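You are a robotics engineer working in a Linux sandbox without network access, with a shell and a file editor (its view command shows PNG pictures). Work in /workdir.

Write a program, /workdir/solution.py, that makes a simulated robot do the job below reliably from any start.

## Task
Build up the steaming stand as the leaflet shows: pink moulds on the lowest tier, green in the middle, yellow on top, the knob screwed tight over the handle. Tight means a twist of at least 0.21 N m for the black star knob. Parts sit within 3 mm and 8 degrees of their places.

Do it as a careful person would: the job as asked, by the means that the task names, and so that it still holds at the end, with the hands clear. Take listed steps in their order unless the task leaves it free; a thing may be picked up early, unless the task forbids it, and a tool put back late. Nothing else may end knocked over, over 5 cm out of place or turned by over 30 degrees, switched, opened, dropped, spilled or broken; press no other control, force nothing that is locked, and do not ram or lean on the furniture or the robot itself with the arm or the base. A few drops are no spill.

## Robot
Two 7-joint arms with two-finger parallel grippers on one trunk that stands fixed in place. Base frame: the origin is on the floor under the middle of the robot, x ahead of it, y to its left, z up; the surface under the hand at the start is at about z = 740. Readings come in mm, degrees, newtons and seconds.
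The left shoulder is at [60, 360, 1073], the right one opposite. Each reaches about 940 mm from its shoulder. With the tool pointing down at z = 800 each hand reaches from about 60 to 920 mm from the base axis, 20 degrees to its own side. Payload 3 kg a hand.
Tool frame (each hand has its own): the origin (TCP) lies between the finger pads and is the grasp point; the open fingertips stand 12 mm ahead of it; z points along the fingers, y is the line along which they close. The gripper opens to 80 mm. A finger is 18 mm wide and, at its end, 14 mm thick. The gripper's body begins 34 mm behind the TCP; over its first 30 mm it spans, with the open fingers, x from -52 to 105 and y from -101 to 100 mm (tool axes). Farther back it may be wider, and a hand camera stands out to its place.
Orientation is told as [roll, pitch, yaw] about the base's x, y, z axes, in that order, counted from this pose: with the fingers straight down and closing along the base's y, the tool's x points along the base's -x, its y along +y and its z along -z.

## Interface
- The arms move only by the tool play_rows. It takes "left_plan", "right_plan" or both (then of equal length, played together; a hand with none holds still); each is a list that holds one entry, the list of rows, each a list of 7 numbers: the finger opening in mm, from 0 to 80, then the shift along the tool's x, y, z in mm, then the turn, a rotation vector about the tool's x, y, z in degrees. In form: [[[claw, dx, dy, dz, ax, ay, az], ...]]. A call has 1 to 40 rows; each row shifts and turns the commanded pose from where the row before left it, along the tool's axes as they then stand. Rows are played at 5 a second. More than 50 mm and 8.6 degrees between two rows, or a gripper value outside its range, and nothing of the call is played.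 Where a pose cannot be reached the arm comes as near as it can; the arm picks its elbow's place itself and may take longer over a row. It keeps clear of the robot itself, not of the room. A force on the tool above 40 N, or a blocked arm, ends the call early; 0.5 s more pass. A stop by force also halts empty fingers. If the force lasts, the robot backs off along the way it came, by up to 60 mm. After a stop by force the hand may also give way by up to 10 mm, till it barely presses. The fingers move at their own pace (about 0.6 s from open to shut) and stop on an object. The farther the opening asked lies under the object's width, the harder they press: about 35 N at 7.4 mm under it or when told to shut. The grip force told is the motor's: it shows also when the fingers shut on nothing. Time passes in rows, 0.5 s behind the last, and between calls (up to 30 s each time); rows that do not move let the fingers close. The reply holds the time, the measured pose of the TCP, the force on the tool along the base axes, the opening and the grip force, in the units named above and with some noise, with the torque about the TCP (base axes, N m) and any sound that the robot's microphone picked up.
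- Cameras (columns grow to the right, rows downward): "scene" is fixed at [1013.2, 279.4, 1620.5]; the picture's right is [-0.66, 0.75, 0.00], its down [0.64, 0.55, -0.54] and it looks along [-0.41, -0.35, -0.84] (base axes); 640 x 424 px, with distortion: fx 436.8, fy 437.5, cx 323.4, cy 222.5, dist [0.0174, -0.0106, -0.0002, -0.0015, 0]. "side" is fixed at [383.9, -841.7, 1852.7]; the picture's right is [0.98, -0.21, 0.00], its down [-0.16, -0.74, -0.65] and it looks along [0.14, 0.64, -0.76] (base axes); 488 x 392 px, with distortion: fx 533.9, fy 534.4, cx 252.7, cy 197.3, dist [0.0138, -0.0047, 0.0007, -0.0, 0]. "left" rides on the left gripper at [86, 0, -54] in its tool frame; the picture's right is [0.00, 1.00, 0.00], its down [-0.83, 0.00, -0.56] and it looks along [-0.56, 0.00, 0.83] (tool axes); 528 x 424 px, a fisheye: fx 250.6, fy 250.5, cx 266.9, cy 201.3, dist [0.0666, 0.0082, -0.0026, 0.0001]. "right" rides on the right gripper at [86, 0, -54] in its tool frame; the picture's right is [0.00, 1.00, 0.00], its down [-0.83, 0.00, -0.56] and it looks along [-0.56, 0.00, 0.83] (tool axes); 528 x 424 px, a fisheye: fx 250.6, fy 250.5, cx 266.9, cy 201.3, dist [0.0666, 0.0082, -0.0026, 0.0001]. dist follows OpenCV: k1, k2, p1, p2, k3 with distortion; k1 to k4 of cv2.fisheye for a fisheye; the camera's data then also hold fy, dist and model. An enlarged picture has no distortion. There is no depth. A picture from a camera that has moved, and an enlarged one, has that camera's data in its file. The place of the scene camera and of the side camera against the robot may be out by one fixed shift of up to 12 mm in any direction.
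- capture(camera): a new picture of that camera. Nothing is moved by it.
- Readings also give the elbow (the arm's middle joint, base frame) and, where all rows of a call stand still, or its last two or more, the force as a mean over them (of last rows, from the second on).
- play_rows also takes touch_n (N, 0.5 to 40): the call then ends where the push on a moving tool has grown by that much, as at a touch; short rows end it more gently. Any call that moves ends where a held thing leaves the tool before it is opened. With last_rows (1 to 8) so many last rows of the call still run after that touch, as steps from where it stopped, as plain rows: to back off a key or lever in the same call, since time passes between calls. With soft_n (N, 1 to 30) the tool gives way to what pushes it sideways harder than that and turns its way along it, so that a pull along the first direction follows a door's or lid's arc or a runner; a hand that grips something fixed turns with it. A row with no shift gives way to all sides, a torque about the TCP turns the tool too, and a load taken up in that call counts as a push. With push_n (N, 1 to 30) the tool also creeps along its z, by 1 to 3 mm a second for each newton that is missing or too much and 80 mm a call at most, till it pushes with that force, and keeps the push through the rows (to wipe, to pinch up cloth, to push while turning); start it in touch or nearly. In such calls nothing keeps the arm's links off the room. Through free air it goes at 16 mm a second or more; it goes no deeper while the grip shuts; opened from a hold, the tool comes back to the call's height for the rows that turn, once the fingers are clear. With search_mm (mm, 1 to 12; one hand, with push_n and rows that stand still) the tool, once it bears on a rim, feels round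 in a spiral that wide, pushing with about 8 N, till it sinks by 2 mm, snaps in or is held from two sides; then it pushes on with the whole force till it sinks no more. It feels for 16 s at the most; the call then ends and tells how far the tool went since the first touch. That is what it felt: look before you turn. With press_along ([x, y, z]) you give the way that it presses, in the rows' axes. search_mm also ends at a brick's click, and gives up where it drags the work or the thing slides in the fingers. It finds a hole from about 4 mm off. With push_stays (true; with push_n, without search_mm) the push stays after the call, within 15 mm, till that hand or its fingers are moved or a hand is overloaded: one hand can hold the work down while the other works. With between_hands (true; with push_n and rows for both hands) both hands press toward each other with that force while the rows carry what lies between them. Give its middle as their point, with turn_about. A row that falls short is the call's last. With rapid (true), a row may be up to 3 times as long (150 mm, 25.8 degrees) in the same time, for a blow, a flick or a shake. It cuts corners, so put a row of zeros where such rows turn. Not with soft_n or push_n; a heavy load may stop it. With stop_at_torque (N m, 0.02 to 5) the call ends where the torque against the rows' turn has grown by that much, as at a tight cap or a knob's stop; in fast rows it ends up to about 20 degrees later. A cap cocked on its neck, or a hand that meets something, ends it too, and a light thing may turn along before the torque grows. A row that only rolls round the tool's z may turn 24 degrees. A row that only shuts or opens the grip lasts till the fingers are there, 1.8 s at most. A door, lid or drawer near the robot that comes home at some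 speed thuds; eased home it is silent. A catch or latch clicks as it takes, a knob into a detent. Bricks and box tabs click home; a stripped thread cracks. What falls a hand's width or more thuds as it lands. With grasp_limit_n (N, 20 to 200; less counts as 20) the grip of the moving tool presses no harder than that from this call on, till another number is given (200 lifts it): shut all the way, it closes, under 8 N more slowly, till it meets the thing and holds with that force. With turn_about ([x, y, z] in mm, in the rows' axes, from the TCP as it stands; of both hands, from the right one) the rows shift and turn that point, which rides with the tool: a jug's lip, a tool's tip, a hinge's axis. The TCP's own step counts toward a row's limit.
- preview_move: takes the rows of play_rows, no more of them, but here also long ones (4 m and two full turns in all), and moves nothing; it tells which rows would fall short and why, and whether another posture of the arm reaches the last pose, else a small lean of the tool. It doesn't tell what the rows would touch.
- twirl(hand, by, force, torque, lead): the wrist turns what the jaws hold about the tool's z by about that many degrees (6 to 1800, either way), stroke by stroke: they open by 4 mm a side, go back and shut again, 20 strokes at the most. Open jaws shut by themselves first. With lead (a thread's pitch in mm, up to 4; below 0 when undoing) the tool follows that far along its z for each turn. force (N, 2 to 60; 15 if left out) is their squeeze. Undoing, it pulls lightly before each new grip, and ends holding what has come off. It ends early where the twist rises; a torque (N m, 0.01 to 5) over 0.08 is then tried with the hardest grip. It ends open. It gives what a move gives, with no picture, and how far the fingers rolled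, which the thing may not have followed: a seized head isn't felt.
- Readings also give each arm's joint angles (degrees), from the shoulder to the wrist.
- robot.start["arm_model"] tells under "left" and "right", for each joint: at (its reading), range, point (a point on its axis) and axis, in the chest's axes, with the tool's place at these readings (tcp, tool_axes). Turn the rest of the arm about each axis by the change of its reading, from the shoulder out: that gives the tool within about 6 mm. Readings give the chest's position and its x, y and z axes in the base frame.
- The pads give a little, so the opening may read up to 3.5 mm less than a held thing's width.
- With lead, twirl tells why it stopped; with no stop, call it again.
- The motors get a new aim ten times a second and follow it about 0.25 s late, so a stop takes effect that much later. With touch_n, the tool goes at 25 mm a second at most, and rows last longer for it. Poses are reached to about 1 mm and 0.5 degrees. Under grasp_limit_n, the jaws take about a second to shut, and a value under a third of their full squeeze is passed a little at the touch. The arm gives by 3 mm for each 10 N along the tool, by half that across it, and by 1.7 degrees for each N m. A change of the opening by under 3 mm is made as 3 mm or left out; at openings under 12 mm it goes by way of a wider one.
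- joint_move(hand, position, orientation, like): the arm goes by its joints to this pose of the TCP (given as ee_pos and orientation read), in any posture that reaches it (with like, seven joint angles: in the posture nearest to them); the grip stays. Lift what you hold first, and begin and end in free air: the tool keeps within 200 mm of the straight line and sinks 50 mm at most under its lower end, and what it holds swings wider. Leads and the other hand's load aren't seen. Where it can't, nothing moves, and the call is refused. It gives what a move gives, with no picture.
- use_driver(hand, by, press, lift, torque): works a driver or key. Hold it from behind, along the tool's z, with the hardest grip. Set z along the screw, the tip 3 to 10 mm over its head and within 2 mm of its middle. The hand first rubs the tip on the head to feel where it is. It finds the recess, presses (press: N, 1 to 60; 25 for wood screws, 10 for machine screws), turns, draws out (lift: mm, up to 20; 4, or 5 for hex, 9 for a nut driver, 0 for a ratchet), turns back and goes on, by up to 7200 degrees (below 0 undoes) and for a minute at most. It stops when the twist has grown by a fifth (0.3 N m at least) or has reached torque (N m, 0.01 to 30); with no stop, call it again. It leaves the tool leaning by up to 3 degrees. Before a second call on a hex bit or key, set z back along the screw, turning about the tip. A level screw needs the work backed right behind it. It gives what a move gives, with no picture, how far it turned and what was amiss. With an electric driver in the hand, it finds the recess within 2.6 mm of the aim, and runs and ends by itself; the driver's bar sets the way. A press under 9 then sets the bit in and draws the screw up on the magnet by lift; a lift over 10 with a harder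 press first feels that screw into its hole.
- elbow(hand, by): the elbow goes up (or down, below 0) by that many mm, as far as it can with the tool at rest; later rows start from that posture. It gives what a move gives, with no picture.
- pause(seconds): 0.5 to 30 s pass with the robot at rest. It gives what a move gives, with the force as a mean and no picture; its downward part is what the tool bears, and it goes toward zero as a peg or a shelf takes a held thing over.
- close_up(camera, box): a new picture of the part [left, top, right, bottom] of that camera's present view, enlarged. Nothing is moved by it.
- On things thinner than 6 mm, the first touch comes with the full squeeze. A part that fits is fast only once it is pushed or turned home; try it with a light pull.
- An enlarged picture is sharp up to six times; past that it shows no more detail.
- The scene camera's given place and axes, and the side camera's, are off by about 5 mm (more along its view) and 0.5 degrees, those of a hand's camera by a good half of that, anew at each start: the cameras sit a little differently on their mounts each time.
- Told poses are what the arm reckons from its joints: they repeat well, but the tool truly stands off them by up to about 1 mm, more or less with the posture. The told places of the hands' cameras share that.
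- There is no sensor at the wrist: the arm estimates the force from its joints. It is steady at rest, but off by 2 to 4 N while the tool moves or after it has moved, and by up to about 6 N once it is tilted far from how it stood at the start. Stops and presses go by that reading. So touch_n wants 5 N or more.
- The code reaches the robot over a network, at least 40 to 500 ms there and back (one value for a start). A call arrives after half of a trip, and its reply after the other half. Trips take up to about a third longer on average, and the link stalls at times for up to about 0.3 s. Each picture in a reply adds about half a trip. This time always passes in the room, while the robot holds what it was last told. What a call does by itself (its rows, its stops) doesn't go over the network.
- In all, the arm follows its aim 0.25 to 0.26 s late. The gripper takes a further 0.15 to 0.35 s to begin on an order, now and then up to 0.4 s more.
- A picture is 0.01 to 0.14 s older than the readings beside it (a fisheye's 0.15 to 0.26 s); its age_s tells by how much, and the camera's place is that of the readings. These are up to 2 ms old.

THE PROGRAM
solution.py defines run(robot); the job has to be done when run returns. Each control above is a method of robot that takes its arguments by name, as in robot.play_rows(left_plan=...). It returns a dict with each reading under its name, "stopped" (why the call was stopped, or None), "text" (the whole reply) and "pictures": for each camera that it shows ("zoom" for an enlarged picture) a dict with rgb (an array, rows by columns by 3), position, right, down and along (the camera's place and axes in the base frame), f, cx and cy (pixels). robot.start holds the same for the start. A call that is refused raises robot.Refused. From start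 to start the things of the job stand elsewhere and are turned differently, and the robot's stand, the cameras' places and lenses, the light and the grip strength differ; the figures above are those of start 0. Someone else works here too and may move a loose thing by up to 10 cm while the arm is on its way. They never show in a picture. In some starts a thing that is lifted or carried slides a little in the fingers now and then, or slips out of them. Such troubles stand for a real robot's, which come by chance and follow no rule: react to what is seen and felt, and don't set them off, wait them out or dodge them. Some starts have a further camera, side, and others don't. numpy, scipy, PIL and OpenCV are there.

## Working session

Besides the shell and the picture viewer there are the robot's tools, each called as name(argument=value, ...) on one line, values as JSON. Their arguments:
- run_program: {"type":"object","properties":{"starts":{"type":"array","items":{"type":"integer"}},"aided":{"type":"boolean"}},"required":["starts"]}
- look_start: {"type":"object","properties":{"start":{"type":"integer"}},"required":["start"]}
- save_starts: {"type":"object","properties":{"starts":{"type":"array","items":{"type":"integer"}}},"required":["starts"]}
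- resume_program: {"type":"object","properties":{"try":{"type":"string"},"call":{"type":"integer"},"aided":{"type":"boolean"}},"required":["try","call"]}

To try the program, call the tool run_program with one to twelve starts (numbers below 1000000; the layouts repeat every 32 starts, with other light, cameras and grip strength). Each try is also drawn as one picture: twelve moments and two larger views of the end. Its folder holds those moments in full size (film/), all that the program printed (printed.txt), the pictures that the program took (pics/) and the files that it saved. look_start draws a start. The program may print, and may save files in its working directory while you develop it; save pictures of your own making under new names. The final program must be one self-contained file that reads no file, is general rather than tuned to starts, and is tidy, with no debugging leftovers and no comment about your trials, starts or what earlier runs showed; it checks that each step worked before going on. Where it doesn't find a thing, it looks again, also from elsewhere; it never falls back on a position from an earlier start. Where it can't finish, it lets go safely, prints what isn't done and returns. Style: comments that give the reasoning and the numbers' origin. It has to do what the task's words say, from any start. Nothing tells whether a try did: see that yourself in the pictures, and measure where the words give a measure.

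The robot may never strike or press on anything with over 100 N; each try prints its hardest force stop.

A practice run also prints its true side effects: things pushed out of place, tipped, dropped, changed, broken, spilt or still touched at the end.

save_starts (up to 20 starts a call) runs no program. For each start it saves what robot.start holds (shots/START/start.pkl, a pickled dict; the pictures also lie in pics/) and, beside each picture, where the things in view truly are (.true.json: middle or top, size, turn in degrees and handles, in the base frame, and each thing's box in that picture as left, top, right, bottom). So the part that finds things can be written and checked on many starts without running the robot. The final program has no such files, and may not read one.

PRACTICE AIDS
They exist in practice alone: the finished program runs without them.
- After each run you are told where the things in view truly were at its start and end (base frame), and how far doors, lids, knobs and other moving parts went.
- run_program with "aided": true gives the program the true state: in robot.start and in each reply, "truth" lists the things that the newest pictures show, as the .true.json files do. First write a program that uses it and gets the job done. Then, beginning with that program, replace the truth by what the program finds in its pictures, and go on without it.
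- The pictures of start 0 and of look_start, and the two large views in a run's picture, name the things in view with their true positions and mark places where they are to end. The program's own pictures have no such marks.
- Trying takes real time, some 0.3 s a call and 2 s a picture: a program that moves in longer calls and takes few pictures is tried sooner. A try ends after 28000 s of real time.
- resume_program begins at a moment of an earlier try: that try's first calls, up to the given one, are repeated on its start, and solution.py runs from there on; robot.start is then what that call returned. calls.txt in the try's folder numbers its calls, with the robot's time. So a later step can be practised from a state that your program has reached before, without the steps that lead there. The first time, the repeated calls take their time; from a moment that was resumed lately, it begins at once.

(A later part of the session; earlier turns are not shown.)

```bash
cd /workdir/dev; cat src/00*.py src/10_parts.py src/20_motion.py
```

```text
"""Builds up the steaming stand in the leaflet's order.

Four pink moulds, a tier, four green moulds, a tier, four yellow moulds, the handle, the knob.
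Every part is found in the hand cameras' pictures, looked at again just before it is gripped,
measured in the fingers just before it is set down, and checked once it is let go.
Units are mm, degrees and newtons; places are in the robot's base frame.
"""
from collections import Counter
from dataclasses import dataclass, field, replace

import cv2
import numpy as np
from scipy.optimize import least_squares, linear_sum_assignment
from scipy.spatial.transform import Rotation

# ---------------------------------------------------------------------------------------------
# The parts. Sizes are measured from enlarged pictures; heights count from a part's underside.
# ---------------------------------------------------------------------------------------------
TABLE = 740.0
WORKSPACE = ((240, -620), (970, 620))  # the corners of the part of the table that the hands can work on
COLOURS = ("pink", "green", "yellow")  # lowest tier first
LEAFLET = (4 * [("mould", "pink")] + [("tier", "")] + 4 * [("mould", "green")] + [("tier", "")]
           + 4 * [("mould", "yellow")] + [("handle", ""), ("knob", "")])

MOULD_R, MOULD_H, MOULD_FOOT = 27.0, 26.0, 9.0  # the foot hangs through the ring
WAIST = (MOULD_FOOT + MOULD_H) / 2  # the middle of its wide part
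RING_IN, RING_OUT, RING_H = 22.9, 31.0, 3.0
RINGS = 40.0 * np.array([[1, 1], [-1, 1], [-1, -1], [1, -1]])  # on the square post's diagonals
SEATS = np.c_[RINGS, np.full(4, RING_H - MOULD_FOOT)]  # of the moulds on a tier
HUB_R, HUB_H, HOLE = 11.0, 46.0, 11.2
FOOT_R, FOOT_H, LOWEST_TIER = 70.0, 12.0, 28.0  # the lowest tier is fixed to the stand
POST, POST_TOP, STUD_R, STUD_TOP, PITCH = 10.0, 179.0, 4.0, 195.0, 1.25
HANDLE_L, HANDLE_W, HANDLE_H, HANDLE_R = 110.0, 17.7, 13.4, 12.8
KNOB_R, KNOB_H, KNOB_LOBES, KNOB_COLLAR = 16.0, 19.9, 8, 6.7
TURNS = 6  # the knob sinks over the stud by itself, all but this last part of its way
THREAD = TURNS * PITCH


def turn(x=0.0, y=0.0, z=0.0):
    """The rotation matrix of a rotation vector in degrees."""
    return Rotation.from_rotvec([x, y, z], degrees=True).as_matrix()


def wrap(angle, period=360.0):
    return (angle + period / 2) % period - period / 2


def circle(radius, z, count, centre=(0.0, 0.0)):
    angle = np.arange(count) * 2 * np.pi / count
    return np.stack([centre[0] + radius * np.cos(angle), centre[1] + radius * np.sin(angle),
                     np.full(count, float(z))], -1)


@dataclass(eq=False)
class Thing:
    """A part: its kind, the middle of its underside and its axes (columns)."""
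    kind: str
    at: np.ndarray
    axes: np.ndarray = field(default_factory=lambda: np.eye(3))
    colour: str = ""

    @property
    def key(self):
        return self.kind, self.colour

    @property
    def name(self):
        return f"{self.colour} {self.kind}".strip()

    @property
    def yaw(self):
        return np.degrees(np.arctan2(self.axes[1, 0], self.axes[0, 0]))

    @property
    def lean(self):
        return np.degrees(np.arccos(np.clip(self.axes[2, 2], -1, 1)))

    @property
    def waist(self):
        return self.points([0, 0, WAIST])

    @property
    def astray(self):
        """For a part that is off its place: whether it is a mould that does not stand on the table."""
        return self.kind == "mould" and (self.lean > 8 or self.at[2] > TABLE + 4)

    def points(self, local):
        return self.at + np.asarray(local, float) @ self.axes.T

    def moved(self, at=None, axes=None):
        return replace(self, at=self.at if at is None else np.array(at, float),
                       axes=self.axes if axes is None else axes)

    def cylinders(self):
        """The part as upright cylinders, rows of x, y, radius, bottom, top."""
        local = np.array(SOLIDS[self.kind])
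        low = self.points(np.c_[local[:, :2], local[:, 3]])
        high = self.points(np.c_[local[:, :2], local[:, 4]])
        rise = local[:, 2] * np.sin(np.radians(self.lean))
        return np.c_[(low + high)[:, :2] / 2, local[:, 2],
                     np.minimum(low, high)[:, 2] - rise, np.maximum(low, high)[:, 2] + rise]


def lying(colour, waist, axis):
    """The mould that has its waist there and its axis that way."""
    axes = np.linalg.svd(np.array([axis], float))[2][[1, 2, 0]].T
    axes[:, 2] = axis
    return Thing("mould", waist - WAIST * axes[:, 2], axes, colour)


SOLIDS = {
    "mould": [(0, 0, MOULD_R, MOULD_FOOT, MOULD_H), (0, 0, RING_IN - 1, 0, MOULD_FOOT)],
    "tier": [(0, 0, HUB_R, 0, HUB_H)] + [(x, y, RING_OUT, 0, RING_H) for x, y in RINGS],
    "post": [(0, 0, FOOT_R, 0, FOOT_H), (0, 0, POST / 2 ** 0.5, 0, POST_TOP), (0, 0, STUD_R, 0, STUD_TOP)],
    "handle": [(x, 0, HANDLE_R, 0, HANDLE_H) for x in (-46, -30, -15, 0, 15, 30, 46)],
    "knob": [(0, 0, KNOB_R, 0, KNOB_H)],
}


# ---------------------------------------------------------------------------------------------
# The hand and the arm. A pose is [x, y, z, yaw, tilt]: yaw is the bearing of the tool's x (the
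# camera's side), counted on through full turns; tilt leans the fingertips toward that bearing,
# so that the camera rises. The fingers always close along a level line.
# ---------------------------------------------------------------------------------------------
def tool_axes(pose):
    yaw, tilt = np.radians(pose[..., 3]), np.radians(pose[..., 4])
    c, s, ct, st = np.cos(yaw), np.sin(yaw), np.cos(tilt), np.sin(tilt)
    return np.stack([np.stack([c * ct, s * ct, st], -1), np.stack([s, -c, 0 * c], -1),
                     np.stack([c * st, s * st, -ct], -1)], -1)


def raised(pose, height):
    return pose + np.array([0, 0, height, 0, 0])


def still(count):
    return np.zeros((count, 6))


def rolls(angle, step=22.5):
    """The rows that roll the tool about its z, clockwise as seen from behind it."""
    count = int(abs(angle) / step) + 1
    return np.tile([0, 0, 0, 0, 0, angle / count], (count, 1))


def hand_boxes(opening):
    """The hand as boxes in tool axes, each [lowest corner, highest corner]."""
    half = opening / 2
    boxes = [[(-20, -101, -50), (20, 101, -34)],    # face of the palm
             [(-26, -101, -112), (26, 101, -50)],   # rest of the palm
             [(-52, -20, -84), (-26, 20, -46)],     # box on its back
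             [(76, -15, -88), (110, 15, -48)],      # camera
             [(26, -10, -98), (80, 10, -70)],       # its bracket
             [(-28, -92, -160), (28, 92, -112)]]    # the last link's grip
    # A finger is 14 mm thick at the pad and flares to 25 mm at the palm.
    for width, thick, back, front in ((9, 14, -6, 12), (10, 20, -18, -6), (12, 26, -34, -18)):
        boxes.append([(-width, half, back), (width, half + thick, front)])
        boxes.append([(-width, -half - thick, back), (width, -half, front)])
    return np.array(boxes, float)


def hand_skin(opening):
    """Points on the hand's boxes, so close together that the post cannot pass between them."""
    skin = []
    for low, high in hand_boxes(opening):
        spacing = np.where(high - low > 100, 13.0, 17.0)
        ticks = [np.linspace(a, b, int(np.ceil((b - a) / s)) + 1) for a, b, s in zip(low, high, spacing)]
        grid = np.stack(np.meshgrid(*ticks), -1).reshape(-1, 3)
        skin.append(grid[((grid == low) | (grid == high)).any(1)])
    return np.vstack(skin)


class Linkage:
    """The arm's kinematics, for many postures at once."""

    def __init__(self, model, chest):
        self.home = np.array(model["at"])
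        self.range = np.array(model["range"])
        self.pivots = np.array(model["point"]) + chest
        self.spins = np.array(model["axis"]) / np.linalg.norm(model["axis"], axis=1, keepdims=True)
        self.tcp = np.array(model["tcp"]) + chest
        self.inward = -np.sign(self.pivots[0, 1] * self.spins[5, 1])
        self.axes = Rotation.from_matrix(np.array(model["tool_axes"]).T).as_matrix()

    def forward(self, joints):
        rotation, shift = np.tile(np.eye(3), (len(joints), 1, 1)), np.zeros((len(joints), 3))
        pivots, spins = [], []
        for pivot, spin, angle in zip(self.pivots, self.spins, np.radians(joints - self.home).T):
            pivots.append(rotation @ pivot + shift)
            spins.append(rotation @ spin)
            cross = np.cross(np.eye(3), spin)
            rotation = rotation @ (np.eye(3) + np.sin(angle)[:, None, None] * cross
                                   + (1 - np.cos(angle))[:, None, None] * (cross @ cross))
            shift = pivots[-1] - rotation @ pivot
        return rotation @ self.tcp + shift, rotation @ self.axes, np.stack(pivots, 1), np.stack(spins, 1)

    def step(self, joints, poses):
        """One step toward the poses with the least joint motion, which is how the arm itself moves."""
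        tcp, axes, pivots, spins = self.forward(joints)
        jacobian = np.concatenate([np.cross(spins, tcp[:, None] - pivots) / 1000, spins], 2)
        twist = np.cross(axes, tool_axes(poses), axis=1).sum(2) / 2
        error = np.c_[(poses[:, :3] - tcp) / 1000, twist]
        weights = np.linalg.solve(jacobian.transpose(0, 2, 1) @ jacobian + 1e-4 * np.eye(6), error[..., None])
        return joints + np.degrees(jacobian @ weights)[..., 0].clip(-40, 40)

    def follow(self, joints, paths):
        """The postures along each path of poses, and each path's least distance to a joint's limit."""
        joints = np.tile(joints, (len(paths), 1))
        postures, slack = [], np.full(len(paths), np.inf)
        for poses in paths.transpose(1, 0, 2):
            joints = self.step(self.step(joints, poses), poses)
            postures.append(joints)
            room = np.minimum(joints - self.range[:, 0], self.range[:, 1] - joints).min(1)
            # The elbow is straight at 27 degrees, where the arm stalls; at a wrist bend of 0 the
            # forearm would have to spin.
            slack = np.minimum.reduce([slack, room, joints[:, 3] - 35, joints[:, 5] + 3])
        missed = np.linalg.norm(self.forward(joints)[0] - paths[:, -1, :3], axis=1) > 3
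        return np.stack(postures, 1), np.where(missed, -np.inf, slack)

    def balls(self, joints):
        """The wrist and the forearm as balls: middles and radii, with 10 mm to spare."""
        tcp, axes, pivots, spins = self.forward(joints)
        elbow, wrist, across = pivots[:, 3], pivots[:, 5], spins[:, 5]
        balls = [(tcp - back * axes[:, :, 2], radius) for back, radius in ((140, 46), (175, 54), (215, 58))]
        # The forearm meets the wrist in a bow that reaches 125 mm toward the robot's middle.
        bow = ((0, 0, 60), (0, 40, 58), (0, 80, 58), (0.15, 85, 54), (0.3, 85, 54), (0.45, 55, 65),
               (0.6, 15, 75), (0.8, 0, 75), (1, 0, 80))
        balls += [(wrist + share * (elbow - wrist) + side * self.inward * across, radius)
                  for share, side, radius in bow]
        return np.stack([middle for middle, _ in balls], 1), np.array([radius for _, radius in balls], float)


def clearance(points, radii, cylinders):
    """For each set of balls, the least gap to the cylinders, taken as solid down to the table."""
    points, gap = points.astype(np.float32), np.full(len(points), np.inf)
    for x, y, radius, _, top in cylinders.astype(np.float32):
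        out = np.sqrt((points[..., 0] - x) ** 2 + (points[..., 1] - y) ** 2) - radius
        up = points[..., 2] - top
        distance = np.sqrt(out.clip(0) ** 2 + up.clip(0) ** 2) + np.maximum(out, up).clip(None, 0)
        gap = np.minimum(gap, (distance - radii).min(1))
    return gap


class Blocked(Exception):
    """A step did not go as planned; the parts have to be looked at anew."""


class Hand:
    """One arm: where it is, how it moves, and what its camera sees."""
    MARGIN = 3.0   # least gap between the hand and a part
    SLACK = 6.0    # least distance to a joint's limit, twice the error of the predicted posture

    def __init__(self, robot, side):
        self.robot, self.side = robot, side
        self.sign = 1.0 if side == "left" else -1.0
        self.arm = Linkage(robot.start["arm_model"][side], np.array(robot.start["chest position"]))
        self.claw = 80.0
        self.held = None          # the held part, in tool axes
        self.mount = np.zeros(6)  # how the camera truly sits, against its told place
        self.bias = 0.0           # by how much the arm tells its place too high
        self.read(robot.start)
        self.home = self.pose.copy()
        self.lens = robot.start["pictures"][side]
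        self.eye = self.axes.T @ (self.lens["position"] - self.pose[:3])
        self.eye_axes = self.axes.T @ np.stack([self.lens[k] for k in ("right", "down", "along")], 1)
        # Most of the first picture's upper half is bare table.
        self.brown = np.median(chroma(self.lens["rgb"])[30:260, 90:-90], axis=(0, 1))
        self.rest = np.array([380.0, 500.0 * self.sign, 1050.0, 180.0, 0.0])

    def read(self, reply):
        self.joints = np.array(reply[f"{self.side}_joint angles"])
        self.width = reply[f"{self.side}_gripper_width"]
        self.force = np.array(reply[f"{self.side}_force"])
        self.twist = reply[f"{self.side}_moment"][2]
        turned = Rotation.from_euler("xyz", reply[f"{self.side}_orientation"], degrees=True)
        self.axes = turned.as_matrix() @ np.diag([-1.0, 1.0, -1.0])
        # The last joint tells in which full turn the yaw lies.
        about = 180 + self.arm.spins[6, 2] * (self.joints[6] - self.arm.home[6])
        yaw = np.degrees(np.arctan2(self.axes[0, 1], -self.axes[1, 1]))
        tilt = np.degrees(np.arctan2(self.axes[2, 0], -self.axes[2, 2]))
        self.pose = np.r_[reply[f"{self.side}_ee_pos"], about + wrap(yaw - about), tilt]
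        self.pose[2] -= self.bias

    def play(self, rows, **options):
        """Plays the rows; returns why they were stopped, or None."""
        for first in range(0, len(rows), 40):
            plan = [[self.claw, *map(float, row)] for row in rows[first:first + 40]]
            reply = self.robot.play_rows(**{f"{self.side}_plan": [plan]}, **options)
            self.read(reply)
            # No part is thinner than 17 mm.
            if self.held and ("left the tool" in (reply["stopped"] or "") or self.width < 10):
                name, self.held = self.held.name, None
                raise Blocked(f"the {name} slipped out of the fingers")
            if reply["stopped"]:
                return reply["stopped"]
        return None

    def move(self, *goals, step=45.0, **options):
        """Goes straight from pose to pose. A still row at each keeps the corners sharp; more let the arm settle."""
        poses = [self.pose]
        for goal in goals:
            change = goal - poses[-1]
            count = max(np.linalg.norm(change[:3]) / step, np.hypot(*change[3:]) / 8, 0.1)
            poses += [*np.linspace(poses[-1], goal, int(np.ceil(count)) + 1)[1:], goal]
        poses = np.array(poses)
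        axes = tool_axes(poses)
        axes[0] = self.axes
        back = axes[:-1].transpose(0, 2, 1)
        shifts = (back @ np.diff(poses[:, :3], axis=0)[..., None])[..., 0]
        turns = Rotation.from_matrix(back @ axes[1:]).as_rotvec(degrees=True)
        return self.play(np.vstack([np.c_[shifts, turns], still(3)]), **options)

    def rub(self, radius):
        """Slides the held part once round a small circle on what it rests on; 1.2 mm of give press with 4 N."""
        middle = raised(self.pose, -1.2)
        ring = middle + np.pad(circle(radius, 0, 12), ((0, 0), (0, 2)))
        self.move(*ring, ring[0], middle)

    def ease(self):
        """Ends a push, which would otherwise plunge the hand as soon as the fingers open."""
        self.play(still(6), push_n=1, press_along=self.down)

    @property
    def down(self):
        return [float(-x) for x in self.axes[2]]

    def mean_twist(self, **options):
        """The torque against 16 degrees of clockwise roll. One reading is off by 0.1 N m, anew after each move."""
        readings = []
        for _ in range(8):
            self.play(rolls(2), **options)
            readings.append(self.twist)
        return np.mean(readings)

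    def twirl(self, angle):
        """Runs the knob along its thread, down for a positive angle; returns how far the fingers rolled."""
        # A hard grip would drag the loose stand about with every waver of the wrist.
        reply = self.robot.twirl(hand=self.side, by=float(angle), force=3, lead=float(np.copysign(PITCH, angle)))
        self.read(reply)
        self.claw = self.width
        log("twirl", self.width, {k: v for k, v in reply.items() if not k.startswith(("left", "right", "chest", "text", "pict", "truth"))})
        return abs(reply.get("fingers rolled", angle))

    def reset(self):
        """Goes to rest by the joints, which undoes how the posture creeps with each loop that the hand makes."""
        posture = self.arm.follow(self.arm.home, np.linspace(self.home, self.rest, 13)[None, 1:])[0][0, -1]
        if np.abs(posture - self.joints).max() > 20:
            self.move(np.r_[self.pose[:2], self.rest[2], self.pose[3:]])
            self.read(self.robot.joint_move(hand=self.side, position=self.rest[:3].tolist(), orientation=[0, 0, 0],
                                            like=posture.tolist()))

    def roll_room(self):
        """How far the last joint can turn the upright tool: clockwise and counter-clockwise, from above."""
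        room = np.abs(self.arm.range[6] - self.joints[6])
        return room if self.arm.spins[6, 2] > 0 else room[::-1]

    def grip(self, opening):
        self.claw = float(opening)
        self.play(still(1))
        self.play(still(1))

    def carried(self, pose=None):
        """The held part in the base frame, now or with the hand at that pose."""
        at, axes = (self.pose[:3], self.axes) if pose is None else (pose[:3], tool_axes(pose))
        return self.held.moved(at + axes @ self.held.at, axes @ self.held.axes)

    def hold(self, thing):
        self.held = thing.moved(self.axes.T @ (thing.at - self.pose[:3]), self.axes.T @ thing.axes)

    def poses_for(self, held, place, period):
        """The poses that bring a part, held so, upright to that place, in any of its turns by period."""
        tilt = np.degrees(np.arctan2(held.axes[0, 2], -held.axes[2, 2]))
        twist = held.moved(axes=tool_axes(np.array([0, 0, 0, 0, tilt])) @ held.axes).yaw
        yaws = place.yaw - twist + period * np.arange(-720 // period, 900 // period)
        yaws = yaws[np.abs(yaws - (180 - 75 * self.sign)) <= 200]  # the last joint's range, and the arm's swing
        poses = np.c_[np.zeros((len(yaws), 3)), yaws, np.full(len(yaws), tilt)]
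        poses[:, :3] = place.at - tool_axes(poses) @ held.at
        return poses

    def nearest(self, poses):
        return poses[np.abs(poses[:, 3] - self.pose[3]).argmin()]

    def gaps(self, poses, postures, skin, obstacles):
        """The least gap of hand and arm to the obstacles, for each pose."""
        points = poses[:, None, :3] + skin @ tool_axes(poses).transpose(0, 2, 1)
        balls, radii = self.arm.balls(postures)
        low, high = points.min((0, 1)), points.max((0, 1))
        beside = np.maximum(low[:2] - obstacles[:, :2], obstacles[:, :2] - high[:2]).clip(0)
        near = (np.hypot(*beside.T) < obstacles[:, 2] + 20) & (obstacles[:, 4] > low[2] - 20)
        return np.minimum.reduce([clearance(points, 0.0, obstacles[near]), clearance(balls, radii, obstacles),
                                  (balls[..., 2] - radii).min(1) - TABLE,
                                  points[:, skin[:, 2] < -20, 2].min(1) - TABLE])

    def yaws(self, step=15.0):
        """The yaws that the last joint's range allows, give or take the arm's own bearing."""
        return 180 - self.sign * np.arange(-120, 271, step)

    def rate(self, poses, opening, obstacles):
        """A mark for each pose, higher with more room around the hand and in the joints; -inf if unfit."""
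        paths = np.linspace(self.home, poses, 13, axis=1)[:, 1:]
        postures, slack = self.arm.follow(self.arm.home, paths)
        marks, fit = np.full(len(poses), -np.inf), slack > self.SLACK + 2
        if fit.any():
            # The fingertips are meant to come close to what the part stands on.
            tips = (poses[:, 2] - 12 * np.cos(np.radians(poses[:, 4])) - 9 * abs(np.sin(np.radians(poses[:, 4])))).min()
            gap = self.gaps(poses[fit], postures[fit, -1], hand_skin(opening), obstacles[obstacles[:, 4] > tips + 2])
            marks[fit] = np.where(gap > self.MARGIN, gap.clip(None, 12) + 0.4 * slack[fit].clip(None, 25), -np.inf)
        return marks

    def route(self, goal, then, obstacles):
        """A free way to the goal, as up, across and down, from which the arm can go on to `then`; or None."""
        skin = hand_skin(max(self.width, self.claw))
        if self.held:
            outline = [circle(r, z, 12, (x, y)) for x, y, r, z, _ in SOLIDS[self.held.kind]]
            skin = np.vstack([skin, self.held.points(np.vstack(outline))])
        lowest = min(self.pose[2], goal[2])
        heights = np.unique(np.r_[lowest, max(self.pose[2], goal[2]), np.arange(810, 1081, 30)].clip(lowest))
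        # A long turn may need the arm to draw in on the way, and an empty hand to stand up.
        height, inward = (a.ravel() for a in np.meshgrid(heights, (0.0, 0.15, 0.3, 0.45)))
        ways = np.tile([self.pose, (self.pose + goal) / 2, goal], (len(height), 1, 1))
        ways[:, 1, :2] += inward[:, None] * (self.arm.pivots[0, :2] - ways[:, 1, :2])
        ways[:, 1, 4] *= 1 if self.held else 1 - 2 * inward
        ways[..., 2] = np.maximum(ways[..., 2], height[:, None])
        change = np.abs(np.diff(ways, axis=1))
        count = int(max(np.linalg.norm(change[..., :2], axis=2).max() / 20, change[..., 3:].max() / 8)) + 2
        across = np.concatenate([np.linspace(ways[:, k], ways[:, k + 1], count, axis=1) for k in (0, 1)], 1)
        paths = np.concatenate([np.linspace(self.pose, ways[:, 0], 6, axis=1), across,
                                np.linspace(ways[:, 2], goal, 6, axis=1),
                                np.tile(np.linspace(goal, then, 4), (len(ways), 1, 1))], 1)
        postures, slack = self.arm.follow(self.joints, paths)
        least = min(self.SLACK, self.arm.follow(self.joints, self.pose[None, None])[1][0] - 2)
        # Low and straight is best, as long as the joints have room.
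        for k in np.argsort(0.02 * height + 12 * inward - slack.clip(None, 22)):
            if slack[k] > least:
                gaps = self.gaps(across[k], postures[k, 6:-10], skin, obstacles)
                # On the way 15 mm are kept; near its ends no more than the ends themselves leave.
                edge = np.minimum(np.arange(len(gaps)), np.arange(len(gaps))[::-1])
                if (gaps > np.where(edge < 2, self.MARGIN, 15.0)).all():
                    straight = abs(ways[k, 1] - ways[k, [0, 2]].mean(0)).max() < 1
                    return [*ways[k, ::2 if straight else 1], goal]
        return None

    def travel(self, way):
        stopped = self.move(*[pose for pose, last in zip(way, [self.pose] + way) if np.abs(pose - last).max() > 0.05])
        if stopped:
            raise Blocked(f"the {self.side} arm was stopped on its way: {stopped}")

    def go(self, poses, marks, obstacles, then=None):
        """Travels to the best of the marked poses that has a free way; False if none has."""
        for k in np.argsort(-marks)[:20]:
            way = np.isfinite(marks[k]) and self.route(poses[k], (poses if then is None else then)[k], obstacles)
            if way:
                self.travel(way)
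                return True
        return False

    def face(self, point, distance, obstacles, yaw, tilt, sight):
        """Brings the camera to look at the point from that distance, with about that yaw and tilt.

        sight is the angle between the tool's z and the line of sight.
        """
        poses = np.array([[0, 0, 0, y, t] for t in (-15, 0, 15, 25, 35, 45) for y in self.yaws()], float)
        poses[:, :3] = point - tool_axes(poses) @ (self.eye + turn(y=-sight) @ (0, 0, distance))
        marks = self.rate(poses, 80, obstacles) - 0.15 * abs(poses[:, 3] - yaw) - 0.4 * abs(poses[:, 4] - tilt)
        return self.go(poses, marks, obstacles)

    def look(self, points=None):
        """A picture of the hand's camera; with points, an enlarged one of the part that holds them."""
        if points is None:
            return View(self.robot.capture(camera=self.side)["pictures"][self.side], self)
        lens = View(self.lens, self)
        lens.told = self.pose[:3] + self.axes @ self.eye, self.axes @ self.eye_axes
        pixels = lens.project(points)
        middle, half = (pixels.min(0) + pixels.max(0)) / 2, max(np.ptp(pixels, axis=0).max() / 2 + 6, 44)
        size = np.array(lens.rgb.shape[1::-1])
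        low = (middle - half).clip(0, size - 40)
        box = [*map(int, low), *map(int, (middle + half).clip(low + 40, size))]
        return View(self.robot.close_up(camera=self.side, box=box)["pictures"]["zoom"], self)cat: 'src/00*.py': No such file or directory
```

```bash
cd /workdir/dev; cat src/30_vision.py
```

```text
# ---------------------------------------------------------------------------------------------
# Seeing. Colour tells roughly where a part may be; its outline, laid over the picture's edges,
# tells whether it is there and exactly how it stands.
# ---------------------------------------------------------------------------------------------
# A part's outline is rows of: point, direction of the edge, outward normal of the wall at that
# edge, and when the edge shows clearly: always, with the wall turned away, with it facing us, or
# with the line of sight grazing it.
ALWAYS, AWAY, FACING, GRAZING = range(4)


def loop(points, shows, hollow=False):
    """The outline rows of a closed level curve that runs counter-clockwise."""
    along = np.roll(points, -1, 0) - np.roll(points, 1, 0)
    along /= np.linalg.norm(along, axis=1, keepdims=True)
    return np.c_[points, along, np.cross(along, [0, 0, -1 if hollow else 1]), np.full(len(points), shows)]


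def line(start, end, count, outward=(0, 0, 0), shows=ALWAYS):
    along = np.subtract(end, start) / np.linalg.norm(np.subtract(end, start))
    return np.c_[np.linspace(start, end, count), np.tile([*along, *outward, shows], (count, 1))]


def around(rows, count):
    """The rows, repeated evenly round the part's axis."""
    spins = [turn(z=360 * k / count).T for k in range(count)]
    return np.vstack([np.c_[rows[:, :3] @ s, rows[:, 3:6] @ s, rows[:, 6:9] @ s, rows[:, 9]] for s in spins])


def wall(radius, bottom, top, count):
    """The sides of an upright cylinder."""
    return around(line((radius, 0, bottom + 1), (radius, 0, top - 1), count, (1, 0, 0), GRAZING), 60)


def square(width, z, count):
    return around(line((width / 2, -0.38 * width, z), (width / 2, 0.38 * width, z), count), 4)


def star(radius, z):
    """The knob's lobed outline, with a lobe along x; the valleys lie 7 % deeper."""
    points = circle(radius, z, 64)
    points[:, :2] *= 0.965 + 0.035 * np.cos(np.arange(64) * 2 * np.pi * KNOB_LOBES / 64)[:, None]
    return points


def outlines():
    # A ring is so thin that its upper and lower edges blur together where its wall is in sight.
    ring = np.vstack([loop(circle(RING_OUT, RING_H, 48, RINGS[0]), AWAY),
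                      loop(circle(RING_IN, RING_H, 48, RINGS[0]), AWAY, hollow=True)])
    # The bar's edges are rounded, so that its outline runs 2 mm inside its faces.
    bar = [line((16, y, z), (51, y, z), 12, (0, np.sign(y), 0), shows) for y in (-HANDLE_W / 2, HANDLE_W / 2)
           for z, shows in ((HANDLE_H - 2, AWAY), (2, FACING))]
    bar += [line((HANDLE_L / 2, -6, z), (HANDLE_L / 2, 6, z), 8, (1, 0, 0), shows)
            for z, shows in ((HANDLE_H - 2, AWAY), (2, FACING))]
    # Where the rounding begins, a second edge shows, which must not be taken for the bar's end.
    bar.append(line((HANDLE_L / 2 - 2.4, -6, HANDLE_H - 0.4), (HANDLE_L / 2 - 2.4, 6, HANDLE_H - 0.4), 8))
    return {
        "mould": np.vstack([loop(circle(MOULD_R, MOULD_H, 72), AWAY), wall(MOULD_R, MOULD_FOOT + 1, MOULD_H, 7),
                            loop(circle(MOULD_R, MOULD_FOOT + 1, 72), FACING)]),  # above a 1 mm chamfer
        "tier": np.vstack([around(ring[np.hypot(*ring[:, :2].T) > 27], 4), square(HOLE, HUB_H, 6),
                           loop(circle(HUB_R, HUB_H - 1, 24), AWAY)]),
        "post": np.vstack([loop(circle(STUD_R - 0.9, STUD_TOP, 32), ALWAYS), square(POST, POST_TOP, 8),
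                           loop(circle(STUD_R, STUD_TOP - 1, 32), AWAY)]),
        "handle": np.vstack([around(np.vstack(bar), 2), square(HOLE - 0.3, HANDLE_H, 6),
                             loop(circle(HANDLE_R, HANDLE_H, 24), ALWAYS)]),
        "knob": np.vstack([loop(star(KNOB_R - 2, KNOB_H), ALWAYS), loop(star(KNOB_R, KNOB_H - 2.2), ALWAYS),
                           loop(star(KNOB_R, KNOB_COLLAR), FACING), loop(circle(STUD_R, KNOB_H, 24), ALWAYS)]),
    }


OUTLINES = outlines()


def chroma(rgb):
    """Red against green, and yellow against blue: logarithms of ratios, which shadows leave alone."""
    tone = np.log(cv2.GaussianBlur(rgb.astype(np.float32), (0, 0), 0.8) + 6)
    return np.dstack([tone[..., 0] - tone[..., 1], tone[..., :2].mean(2) - tone[..., 2]])


def sample(image, pixels):
    pixels = pixels.astype(np.float32)
    return cv2.remap(image, pixels[..., 0], pixels[..., 1], cv2.INTER_LINEAR, borderMode=cv2.BORDER_REPLICATE)


def level_grid(low, high, z, step):
    x, y = np.meshgrid(*[np.arange(a, b + 1e-6, step) for a, b in zip(low, high)], indexing="ij")
    return np.dstack([x, y, np.full_like(x, z)])


class View:
    """A picture of a hand's camera, with the hand as it stood."""
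    # Each material's bearing in the plane of chroma(), seen from the table's brown: middle and
    # half width. The steel parts and the black knob are both grey.
    HUES = {"pink": (-35, 32), "green": (172, 24), "yellow": (96, 24), "grey": (235, 24), "wood": (22, 38)}

    def __init__(self, picture, hand):
        self.picture, self.hand, self.rgb = picture, hand, picture["rgb"]
        self.enlarged = picture.get("model") != "fisheye"
        self.told = (picture["position"] - np.array([0, 0, hand.bias]),
                     np.stack([picture[k] for k in ("right", "down", "along")], 1))
        self.tool = hand.pose[:3].copy(), hand.axes.copy(), hand.width
        tone = np.log(cv2.GaussianBlur(self.rgb.astype(np.float32), (0, 0), 1.0) + 12)
        # Parts differ from their background more surely in colour than in brightness.
        self.tone = 2 * tone - tone.mean(2, keepdims=True)
        self.slopes = np.gradient(self.tone, axis=(1, 0))
        tint = chroma(self.rgb) - hand.brown
        self.strength = ((np.hypot(tint[..., 0], tint[..., 1]) - 0.07) / 0.07).clip(0, 1)
        self.hue = np.degrees(np.arctan2(tint[..., 1], tint[..., 0]))
        # The noodles' coils look like a mould's rim, so edges inside a mould's colour do not count.
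        brush = cv2.getStructuringElement(cv2.MORPH_ELLIPSE, (5, 5))
        self.noodles = np.max([cv2.erode(cv2.dilate(self.cover(c), brush), brush, iterations=4) for c in COLOURS], 0)

    def camera(self, mount=None):
        mount = self.hand.mount if mount is None else mount
        return self.told[0] + self.told[1] @ mount[:3], self.told[1] @ turn(*mount[3:])

    @property
    def eye(self):
        return self.camera()[0]

    def project(self, points, mount=None):
        eye, axes = self.camera(mount)
        local = (points - eye) @ axes
        picture, off = self.picture, np.hypot(local[..., 0], local[..., 1]) + 1e-9
        if self.enlarged:
            scale = 1 / local[..., 2].clip(1e-3)
        else:
            angle = np.arctan2(off, local[..., 2])
            scale = angle * np.polyval([*picture["dist"][::-1], 1], angle ** 2) / off
        focal = picture["f"], picture.get("fy", picture["f"])
        return local[..., :2] * scale[..., None] * focal + (picture["cx"], picture["cy"])

    def shows(self, points, things=()):
        """Which points lie in the picture, hidden neither by the hand nor by the things."""
        eye, axes = self.camera()
        pixels, rays = self.project(points), eye - points
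        length = np.linalg.norm(rays, axis=-1)
        seen = (pixels > 4).all(-1) & (pixels < np.array(self.rgb.shape[1::-1]) - 5).all(-1)
        seen &= -rays @ axes[:, 2] > 0.52 * length  # the fisheye's circle ends 60 degrees out
        at, tool, width = self.tool
        start, inverse = (points - at) @ tool, 1 / (rays @ tool + 1e-9)
        for low, high in hand_boxes(width)[[0, *range(-6, 0)]]:
            enter, leave = (low - start) * inverse, (high - start) * inverse
            seen &= np.minimum(enter, leave).max(-1).clip(0.02) > np.maximum(enter, leave).min(-1)
        for thing in things:
            start, way = (points - thing.at) @ thing.axes, rays @ thing.axes + 1e-9
            # Rings and the stand's foot are so flat that they hide next to nothing.
            for x, y, radius, bottom, top in (row for row in SOLIDS[thing.kind] if row[4] - row[3] > FOOT_H + 1):
                first, last = np.sort([(z - start[..., 2]) / way[..., 2] for z in (bottom, top)], 0).clip(0, 1)
                off, level = start[..., :2] - (x, y), way[..., :2]
                nearest = (-(off * level).sum(-1) / (level ** 2).sum(-1)).clip(first, last)
                through = np.linalg.norm(off + nearest[..., None] * level, axis=-1) < radius - 0.3
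                seen &= ~(through & ((last - first) * length > 2))
        return seen

    def cover(self, material):
        """How surely each pixel shows that material, 0 to 1; with None, anything but the table."""
        if material is None:
            return self.strength
        middle, half = self.HUES[material]
        return (self.strength * ((half - np.abs(wrap(self.hue - middle))) / 8 + 0.5).clip(0, 1)).astype(np.float32)

    def outline(self, things, others=None):
        """The things' edges that show from here: points and directions. With others, hidden ones are left out."""
        rows = [np.c_[t.points(o[:, :3]), o[:, 3:6] @ t.axes.T, o[:, 6:9] @ t.axes.T, o[:, 9]]
                for t in things for o in [OUTLINES[t.kind]]]
        rows = np.vstack(rows)
        rays = self.eye - rows[:, :3]
        facing = (rays * rows[:, 6:9]).sum(1) / np.linalg.norm(rays, axis=1)
        grazing = abs(facing) < 0.053 * np.linalg.norm(np.cross(rays, rows[:, 3:6]), axis=1) / np.linalg.norm(rays, axis=1)
        rows = rows[np.choose(rows[:, 9].astype(int), [True, facing < 0.04, facing > 0.1, grazing])]
        if others is not None:
            # The cylinders that stand for a handle or a knob are too coarse to tell what they hide of it.
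            rows = rows[self.shows(rows[:, :3], [*others, *(t for t in things if t.kind not in ("handle", "knob"))])]
        return rows[:, :3], rows[:, 3:6]

    def edges(self, points, along, reach):
        """Searches across the outline for edges that run like it, up to reach pixels away.

        Returns the points' pixels and normals, and for steps along each normal the offset and
        the weight of an edge (0 where there is none).
        """
        pixels = self.project(points)
        run = self.project(points + 0.05 * along) - pixels
        normals = run[:, ::-1] * (1, -1) / np.linalg.norm(run, axis=1, keepdims=True)
        steps = np.arange(-2 * int(reach) - 3, 2 * int(reach) + 4) / 2
        track = pixels[:, None] + normals[:, None] * steps[:, None]
        dx, dy = (sample(slope, track) for slope in self.slopes)
        nx, ny = normals[:, 0, None, None], normals[:, 1, None, None]
        across, askew = np.linalg.norm(dx * nx + dy * ny, axis=2), np.linalg.norm(dx * ny - dy * nx, axis=2)
        across = cv2.GaussianBlur(across, (5, 1), 1.0)
        before, here, after = across[:, :-2], across[:, 1:-1], across[:, 2:]
        # 0.012 per pixel is about what the pictures' grain reaches.
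        peak = (here > before) & (here >= after) & (here > 0.012) & (here > 1.7 * askew[:, 1:-1])
        peak &= sample(self.noodles, track[:, 1:-1]) < 0.5
        offsets = steps[1:-1] + 0.25 * (after - before) / np.where(peak, 2 * here - before - after, np.inf)
        return pixels, normals, offsets, peak * here / (here + 0.03)


def shifted(things, pivot, shift, spin):
    return [t.moved(pivot + shift + spin @ (t.at - pivot), spin @ t.axes) for t in things]


def sweep(view, things, reach, turns):
    """Slides and turns the things, as one, over the table; returns them where their outline fits best."""
    step, middle = 1.25, things[0].at
    points, _ = view.outline(things)
    z = np.median(points[:, 2])

    def flat(points):
        return (view.eye + (points - view.eye) * ((z - view.eye[2]) / (points[:, 2:] - view.eye[2])))[:, :2]

    size = int(np.linalg.norm(flat(points) - middle[:2], axis=1).max() / step) + 8
    slide = int(reach / step)
    half = (size + slide) * step
    tone = sample(view.tone, view.project(level_grid(middle[:2] - half, middle[:2] + half, z, step)))
    dx, dy = np.gradient(tone, axis=(0, 1))
    # Doubled angles make an edge count the same whichever side is the brighter.
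    field = np.dstack([(dx * dx - dy * dy).sum(2), (2 * dx * dy).sum(2)])
    field = cv2.GaussianBlur(field / ((dx * dx + dy * dy).sum(2, keepdims=True) + 0.04 ** 2), (0, 0), 0.8)
    best = (-np.inf, things)
    for angle in turns:
        turned = shifted(things, middle, 0, turn(z=angle))
        points, along = view.outline(turned)
        run = flat(points + along) - flat(points)
        double = 2 * np.arctan2(run[:, 1], run[:, 0])
        cells = np.round((flat(points) - middle[:2]) / step).astype(int).clip(-size, size) + size
        pattern = np.zeros((2 * size + 1, 2 * size + 1, 2), np.float32)
        np.add.at(pattern, tuple(cells.T), -np.c_[np.cos(double), np.sin(double)] / len(points))
        scores = cv2.matchTemplate(field, pattern, cv2.TM_CCORR)
        if scores.max() > best[0]:
            cell = np.array(np.unravel_index(scores.argmax(), scores.shape))
            best = (scores.max(), shifted(turned, middle, np.r_[(cell - slide) * step, 0], np.eye(3)))
    return best[1]


@dataclass
class Fit:
    """Where the things are, which share of their outline has an edge under it, and how much of it is in sight."""
    things: list
    match: float = 0.0
    sight: float = 0.0
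    pairs: tuple = ()  # the matched points in the first thing's axes, their pixels and their normals

    @property
    def thing(self):
        return self.things[0]


def fit(view, things, spread, others=(), bearing=0.0, play=0.45):
    """Moves the things, as one, onto the picture's edges.

    spread tells how far off they may be: along x, y, z and about x, y, z, with x at that bearing.
    An edge matches within a pixel or within play, by default what the parts' sizes are good to.
    """
    spread, basis, moved = np.array(spread, float) + 1e-3, turn(z=bearing), np.zeros(6)
    trials = np.random.default_rng(0).uniform(-1, 1, (2500, 6))
    trials[0] = 0
    # First a search among many trial poses, which neighbouring edges cannot lead astray; then
    # least squares on the nearest edges.
    for share, scale in ((1, 0), (0.5, 0), (0.25, 0), (0, 3), (0, 2), (0, 1.4), (0, 1), (0, 1)):
        points, along = view.outline(things, others)
        if len(points) < 12:
            return Fit(things)
        pivot = things[0].points(OUTLINES[things[0].kind][:, :3].mean(0))
        ways = [np.tile(axis, (len(points), 1)) for axis in basis.T]
        ways += [np.radians(np.cross(axis, points - pivot)) for axis in basis.T]
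        flow = np.stack([view.project(points + 0.1 * way) - view.project(points) for way in ways], -1) * 10 * spread
        reach = min(share * np.abs(flow).sum(2).max() / 1.5, 120) + 2 * scale + 2
        pixels, normals, offsets, weights = view.edges(points, along, reach)
        local = (points - things[0].at) @ things[0].axes
        gain = (flow * normals[..., None]).sum(1)
        if share:
            moves = share * gain @ trials.T
            blur = max(0.22 * moves.std(), 0.8) * 2
            ramp = np.arange(-int(2 * blur), int(2 * blur) + 1)
            padded = np.pad(weights, ((0, 0), (ramp[-1], ramp[-1])))
            near = np.max([padded[:, k:k + weights.shape[1]] * np.exp(-0.5 * (r / blur) ** 2)
                           for k, r in enumerate(ramp)], 0)
            cells = np.round(2 * moves + weights.shape[1] // 2).astype(int).clip(0, weights.shape[1] - 1)
            scores = np.take_along_axis(near, cells, 1).mean(0) - 0.01 * ((moved + share * trials) ** 2).sum(1)
            change = share * trials[scores.argmax()]
        else:
            nearest = (weights / (1 + (offsets / scale) ** 2)).argmax(1)[:, None]
            offset, weight = (np.take_along_axis(a, nearest, 1)[:, 0] for a in (offsets, weights))
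            trust = weight / (1 + (offset / scale) ** 2)
            change = np.linalg.solve(gain.T @ (trust[:, None] * gain) + 4 * np.eye(6),
                                     gain.T @ (trust * offset) - 4 * moved)
        moved += change
        change *= spread
        things = shifted(things, pivot, basis @ change[:3], turn(*basis @ change[3:]))
    pixel = np.linalg.norm(pivot - view.eye) / view.picture["f"]
    hit = (weight > 0) & (np.abs(offset) < max(1.0, play / pixel))
    return Fit(things, hit.mean(), len(points) / len(view.outline(things)[0]),
               (local[hit], (pixels + offset[:, None] * normals)[hit], normals[hit]))


def solve_mount(sightings, height):
    """How a camera truly sits on its hand, from views of one tier at a known height.

    Returns the mount, how much too high the arm tells its own place, and the largest
    disagreement that is left between the views.
    """
    first = sightings[0][1].thing

    def misses(x):
        mount, slips = x[:6], x[10:].reshape(-1, 3)
        # The mount is off by some 4 mm and 0.3 degrees, each told pose by a quarter of a millimetre.
        rows = [mount / (4, 4, 6, 0.3, 0.3, 0.3), [(x[8] - height) / 1.5], slips.ravel() / 0.25]
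        for (view, found), slip in zip(sightings, slips):
            local, pixels, normals = found.pairs
            yaw = x[9] + 90 * np.round((found.thing.yaw - x[9]) / 90)
            points = x[6:9] + slip + local @ turn(z=yaw).T
            rows.append(((view.project(points, mount) - pixels) * normals).sum(1) / 2)
        return np.concatenate(rows)

    x = least_squares(misses, np.r_[np.zeros(6), first.at, first.yaw, np.zeros(3 * len(sightings))]).x
    return x[:6], x[8] - height, np.abs(x[10:]).max()


# How each part is searched for: its material, the height and radius of its patch of colour, how
# much of that patch it fills at least, how far it may lie from the patch's middle, and its turns.
LOOKS = {
    "mould": (None, 20, 24, 0.55, 12, [0]),
    "tier": ("grey", 3, 76, 0.16, 36, range(0, 90, 4)),
    "handle": ("wood", 12, 48, 0.08, 30, range(0, 180, 5)),
    "knob": ("grey", 18, 13, 0.45, 10, range(0, 45, 9)),
}
# The least share of a part's outline that must match. The true part gives 0.7 or more.
SURE = {"mould": 0.45, "tier": 0.58, "handle": 0.55, "knob": 0.55, "post": 0.5, "stand": 0.62}


def patches(view, material, z, radius, fill, known, count):
    """The middles of the best patches of that material on bare table, outside the known things."""
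    step = 3.0
    grid = level_grid(view.eye[:2] - 390, view.eye[:2] + 390, z, step)
    rays = view.eye - grid
    # Seen more than 55 degrees from above, parts hide each other and their outlines flatten.
    free = view.shows(grid, known) & (np.hypot(rays[..., 0], rays[..., 1]) < 1.43 * rays[..., 2])
    cover = sample(view.cover(material), view.project(grid)) * free

    def total(image, reach):
        ticks = np.arange(-int(reach / step), int(reach / step) + 1) * step
        disc = (np.hypot(*np.meshgrid(ticks, ticks)) <= reach).astype(np.float32)
        return cv2.filter2D(image.astype(np.float32), -1, disc, borderType=cv2.BORDER_CONSTANT), disc.sum()

    inside, area = total(cover, radius)
    (near, near_area), (far, far_area) = total(cover, radius + 14), total(cover, radius + 26)
    score, middles = inside / area - 0.7 * (far - near) / (far_area - near_area), []
    score[(grid[..., :2] < WORKSPACE[0]).any(2) | (grid[..., :2] > WORKSPACE[1]).any(2)] = -1
    while len(middles) < count and score.max() > fill:
        middles.append(grid[np.unravel_index(score.argmax(), score.shape)])
        score[np.linalg.norm(grid - middles[-1], axis=2) < 1.3 * radius + 10] = -1
    return middles


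def tinted(view, thing, others=()):
    """The share of the thing's top that shows its own colour."""
    rim, _ = view.outline([thing], others)
    if thing.kind == "tier":
        top = thing.points(np.vstack([circle((RING_IN + RING_OUT) / 2, RING_H, 12, ring) for ring in RINGS]))
    else:
        middle = thing.points([0, 0, OUTLINES[thing.kind][0, 2]])
        top = middle + 0.7 * (rim - middle)
    top = top[view.shows(top, others)]
    cover = view.cover(thing.colour or LOOKS[thing.kind][0])
    return sample(cover, view.project(top)[None]).mean() if len(top) else 0.0


def coiled(view, mould):
    """Whether noodles show on the mould's top: from ring to ring they differ in tone by 0.4, an underside by 0.05."""
    rings = mould.points(np.stack([circle(radius, MOULD_H - 3, 36) for radius in np.arange(6, 20, 1.75)]))
    return np.abs(np.diff(sample(view.tone, view.project(rings)).mean(2), axis=0)).mean() > 0.17


def find_near(view, guess, reach, others=()):
    """The part as it stands upright within reach of the guess, or None."""
    turns = LOOKS[guess.kind][-1]
    found = fit(view, sweep(view, [guess], reach, turns), (3, 3, 0, 0, 0, 5 * (len(turns) > 1)), others)
    sure = found.sight > 0.45 and found.match > SURE[guess.kind] and tinted(view, found.thing, others) > 0.4
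    if guess.kind == "mould" and view.enlarged:
        sure = sure and coiled(view, found.thing)
    return found.thing if sure else None


def seems_seated(view, mould, others):
    """Whether the mould lies in its ring, as far as this one picture shows it."""
    found = fit(view, [mould], (3, 3, 0, 0, 0, 0), others, play=0.6)
    # An empty ring has much the same outline; only the colour tells them apart.
    tint, off = tinted(view, found.thing, others), np.linalg.norm(found.thing.at - mould.at)
    log("seated", mould.colour, found.match, found.sight, tint, off)
    return found.sight < 0.45 or (found.match > SURE["mould"] and tint > 0.4 and off < 2.8)


def spot(view, kind, colour, count, known, doubtful):
    """Up to count parts of that kind and colour that lie upright on the table and are not yet known."""
    material, height, radius, fill, reach, _ = LOOKS[kind]
    found = []
    for middle in patches(view, colour or material, TABLE + height, radius, fill, known, count + 5):
        guess, closer = Thing(kind, np.r_[middle[:2], TABLE], colour=colour), view
        if len(found) == count or overlaps(guess, known + found):
            continue
        # Unless they are enlarged, other things look much like the small parts, and so does a mould on its head.
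        if kind in ("handle", "knob") or (doubtful and kind == "mould"):
            closer = view.hand.look(circle(radius + reach, middle[2], 12, middle))
        thing = find_near(closer, guess, reach, known)
        if thing and not overlaps(thing, known + found):
            found.append(thing)
    return found


def overlaps(thing, others):
    """Whether the thing's middle lies within one of the others."""
    return any((np.hypot(*(c[:, :2] - thing.at[:2]).T) < c[:, 2]).any() for c in map(Thing.cylinders, others))


def entry(eye, rays, at, axes, radius, bottom, top):
    """How far along each ray it enters a cylinder, for each of that cylinder's places and axes; inf for a miss."""
    off, axes = np.float32(eye - at), np.float32(axes)
    height, rise = (off * axes).sum(1, keepdims=True), axes @ rays.T + np.float32(1e-6)
    a, b = (1 - rise ** 2).clip(1e-6), off @ rays.T - height * rise
    half = np.sqrt((b * b - a * ((off ** 2).sum(1, keepdims=True) - height ** 2 - radius ** 2)).clip(0))
    ends = (bottom - height) / rise, (top - height) / rise
    enter, leave = np.maximum((-b - half) / a, np.minimum(*ends)), np.minimum((half - b) / a, np.maximum(*ends))
    return np.where(enter < leave, enter, np.inf)


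def depths(eye, rays, things):
    """How far along each ray it meets one of the things."""
    nearest = np.full(len(rays), np.inf, np.float32)
    for thing in things:
        for x, y, *size in SOLIDS[thing.kind]:
            cylinder = eye, rays, thing.points([[x, y, 0]]), thing.axes.T[2:]
            depth = entry(*cylinder, *map(float, size))[0]
            if size[0] == RING_OUT:
                depth[entry(*cylinder, RING_IN, 0, RING_H)[0] < depth + 0.01] = np.inf
            nearest = np.minimum(nearest, depth)
    return nearest


class Shapes:
    """Views of one place from several sides. Their patches of colour show a mould however it lies."""
    STEP = 1.7  # between the rays that stand for a view

    def __init__(self, views, middle, reach):
        self.views, self.middle, self.reach, self.bundles = views, middle, reach, []
        for view in views:
            across = np.linalg.svd((middle - view.eye)[None])[2][[1, 2, 0]]
            points = middle + level_grid((-reach, -reach), (reach, reach), 0, self.STEP) @ across
            seen, pixels = view.shows(points), view.project(points)
            rays = points[seen] - view.eye
            # Closing the patches fills in the shadows between the noodles.
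            tints = {colour: sample(cv2.morphologyEx(view.cover(colour), cv2.MORPH_CLOSE, np.ones((5, 5))), pixels)[seen] > 0.5
                     for colour in COLOURS}
            self.bundles.append((view.eye, np.float32(rays / np.linalg.norm(rays, axis=1, keepdims=True)), tints))

    def evidence(self, colour, known, middle, reach):
        """For each view, its rays near that place: how far each is free, and what it tells of a further mould.

        That is 1 for its colour and -1 for none, but 0 where a known mould accounts for the colour,
        and little for another mould's colour, as that mould may lie unknown in front.
        """
        known = [thing for thing in known if np.linalg.norm(thing.at - middle) < 300]
        for eye, rays, tints in self.bundles:
            near = ((middle - eye) ** 2).sum() - (rays @ (middle - eye)) ** 2 < reach ** 2
            rays, votes = rays[near], np.select([tints[colour], np.any([*tints.values()], 0)], [1, -0.2], -1)[near]
            votes[(votes > 0) & np.isfinite(depths(eye, rays, [t for t in known if t.colour == colour]))] = 0
            yield eye, rays, depths(eye, rays, known), np.float32(votes)

    def fit(self, guess, shift, lean, known):
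        """The mould that best covers the colour near the guess, and which share of it has that colour.

        The best few of many trial poses breed the next ones, with ever smaller changes.
        """
        bundles = list(self.evidence(guess.colour, known, guess.waist, MOULD_R + 5 + 2 * shift))

        def covered(waists, axes, every):
            for eye, rays, free, votes in bundles:
                depth = np.minimum(*(entry(eye, rays[::every], waists - WAIST * axes, axes, *solid[2:])
                                     for solid in SOLIDS["mould"]))
                yield depth < free[::every], votes[::every]

        chance, waists, axes = np.random.default_rng(0), guess.waist[None], guess.axes.T[2:]
        for scale in np.geomspace(1, 0.03, 14):
            parents = chance.integers(len(waists), size=int(80 + 200 * scale))
            # A mould on its head has nearly the same outline.
            flips = np.where(chance.random((len(parents), 1)) < 0.15 * (lean > 30), -1, 1)
            changes = scale * chance.normal(size=(2, len(parents), 3))
            waists = np.vstack([waists, waists[parents] + shift * changes[0]])
            axes = np.vstack([axes, flips * axes[parents] + np.radians(lean) * changes[1]])
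            axes /= np.linalg.norm(axes, axis=1, keepdims=True)
            best = np.argsort(-sum(hit @ votes for hit, votes in covered(waists, axes, 3 if scale > 0.2 else 1)))[:8]
            waists, axes = waists[best], axes[best]
        votes = np.concatenate([votes[hit[0]] for hit, votes in covered(waists[:1], axes[:1], 1)])
        # Less than 8 square centimetres in all views together are no proof.
        share = (votes > 0).sum() / max(np.abs(votes).sum(), 800 / self.STEP ** 2)
        return lying(guess.colour, waists[0], axes[0]), share

    def seated(self, seat, known):
        """Whether a mould lies in that seat, give or take the play of its tier on the post."""
        mould, share = self.fit(seat, 4, 10, known)
        off = mould.waist - seat.waist
        log("shape", seat.colour, seat.at, "share", share, "lean", mould.lean, "off", off)
        # Caught on its ring, a mould lies 4 mm too high and leans by 11 degrees, or more.
        caught = off[2] > (1 if mould.lean > 7.5 else 5)
        return share > 0.75 and np.linalg.norm(off) < 15 and not caught

    def search(self, colour, known):
        """A mould of that colour that is not yet known, or None."""
        spots = np.vstack([level_grid(self.middle[:2] - self.reach, self.middle[:2] + self.reach, z, 10).reshape(-1, 3)
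                           for z in np.arange(TABLE + 14, self.middle[2] + 55, 10)])
        counts = 0
        for eye, rays, _, votes in self.evidence(colour, known, self.middle, 2 * self.reach):
            off = np.float32(spots - eye)
            counts += np.sqrt(((off ** 2).sum(1, keepdims=True) - (off @ rays[votes > 0][::5].T) ** 2 < 18 ** 2).sum(1))
        mould, share = self.fit(lying(colour, spots[counts.argmax()], (0, 0, 1)), 7, 70, known)
        log("search", colour, "share", share, "waist", mould.waist, "axis", mould.axes[:, 2], "lean", mould.lean)
        if share < 0.75:
            return None
        # Which way up it lies is told best by the noodles, in the views that show one of its faces.
        upside_down, vote = lying(colour, mould.waist, -mould.axes[:, 2]), 0.01
        for view in self.views:
            sight = (view.eye - mould.waist) @ mould.axes[:, 2] / np.linalg.norm(view.eye - mould.waist)
            facing = mould if sight > 0 else upside_down
            if abs(sight) > 0.3 and view.shows(facing.points(circle(18, MOULD_H + 3, 8)), known).mean() > 0.8:
                vote += sight if coiled(view, facing) else -sight
                log("   face", sight, coiled(view, facing))
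        mould = mould if vote > 0 else upside_down
        return mould if mould.astray else Thing("mould", np.r_[mould.waist[:2], TABLE], colour=colour)
```

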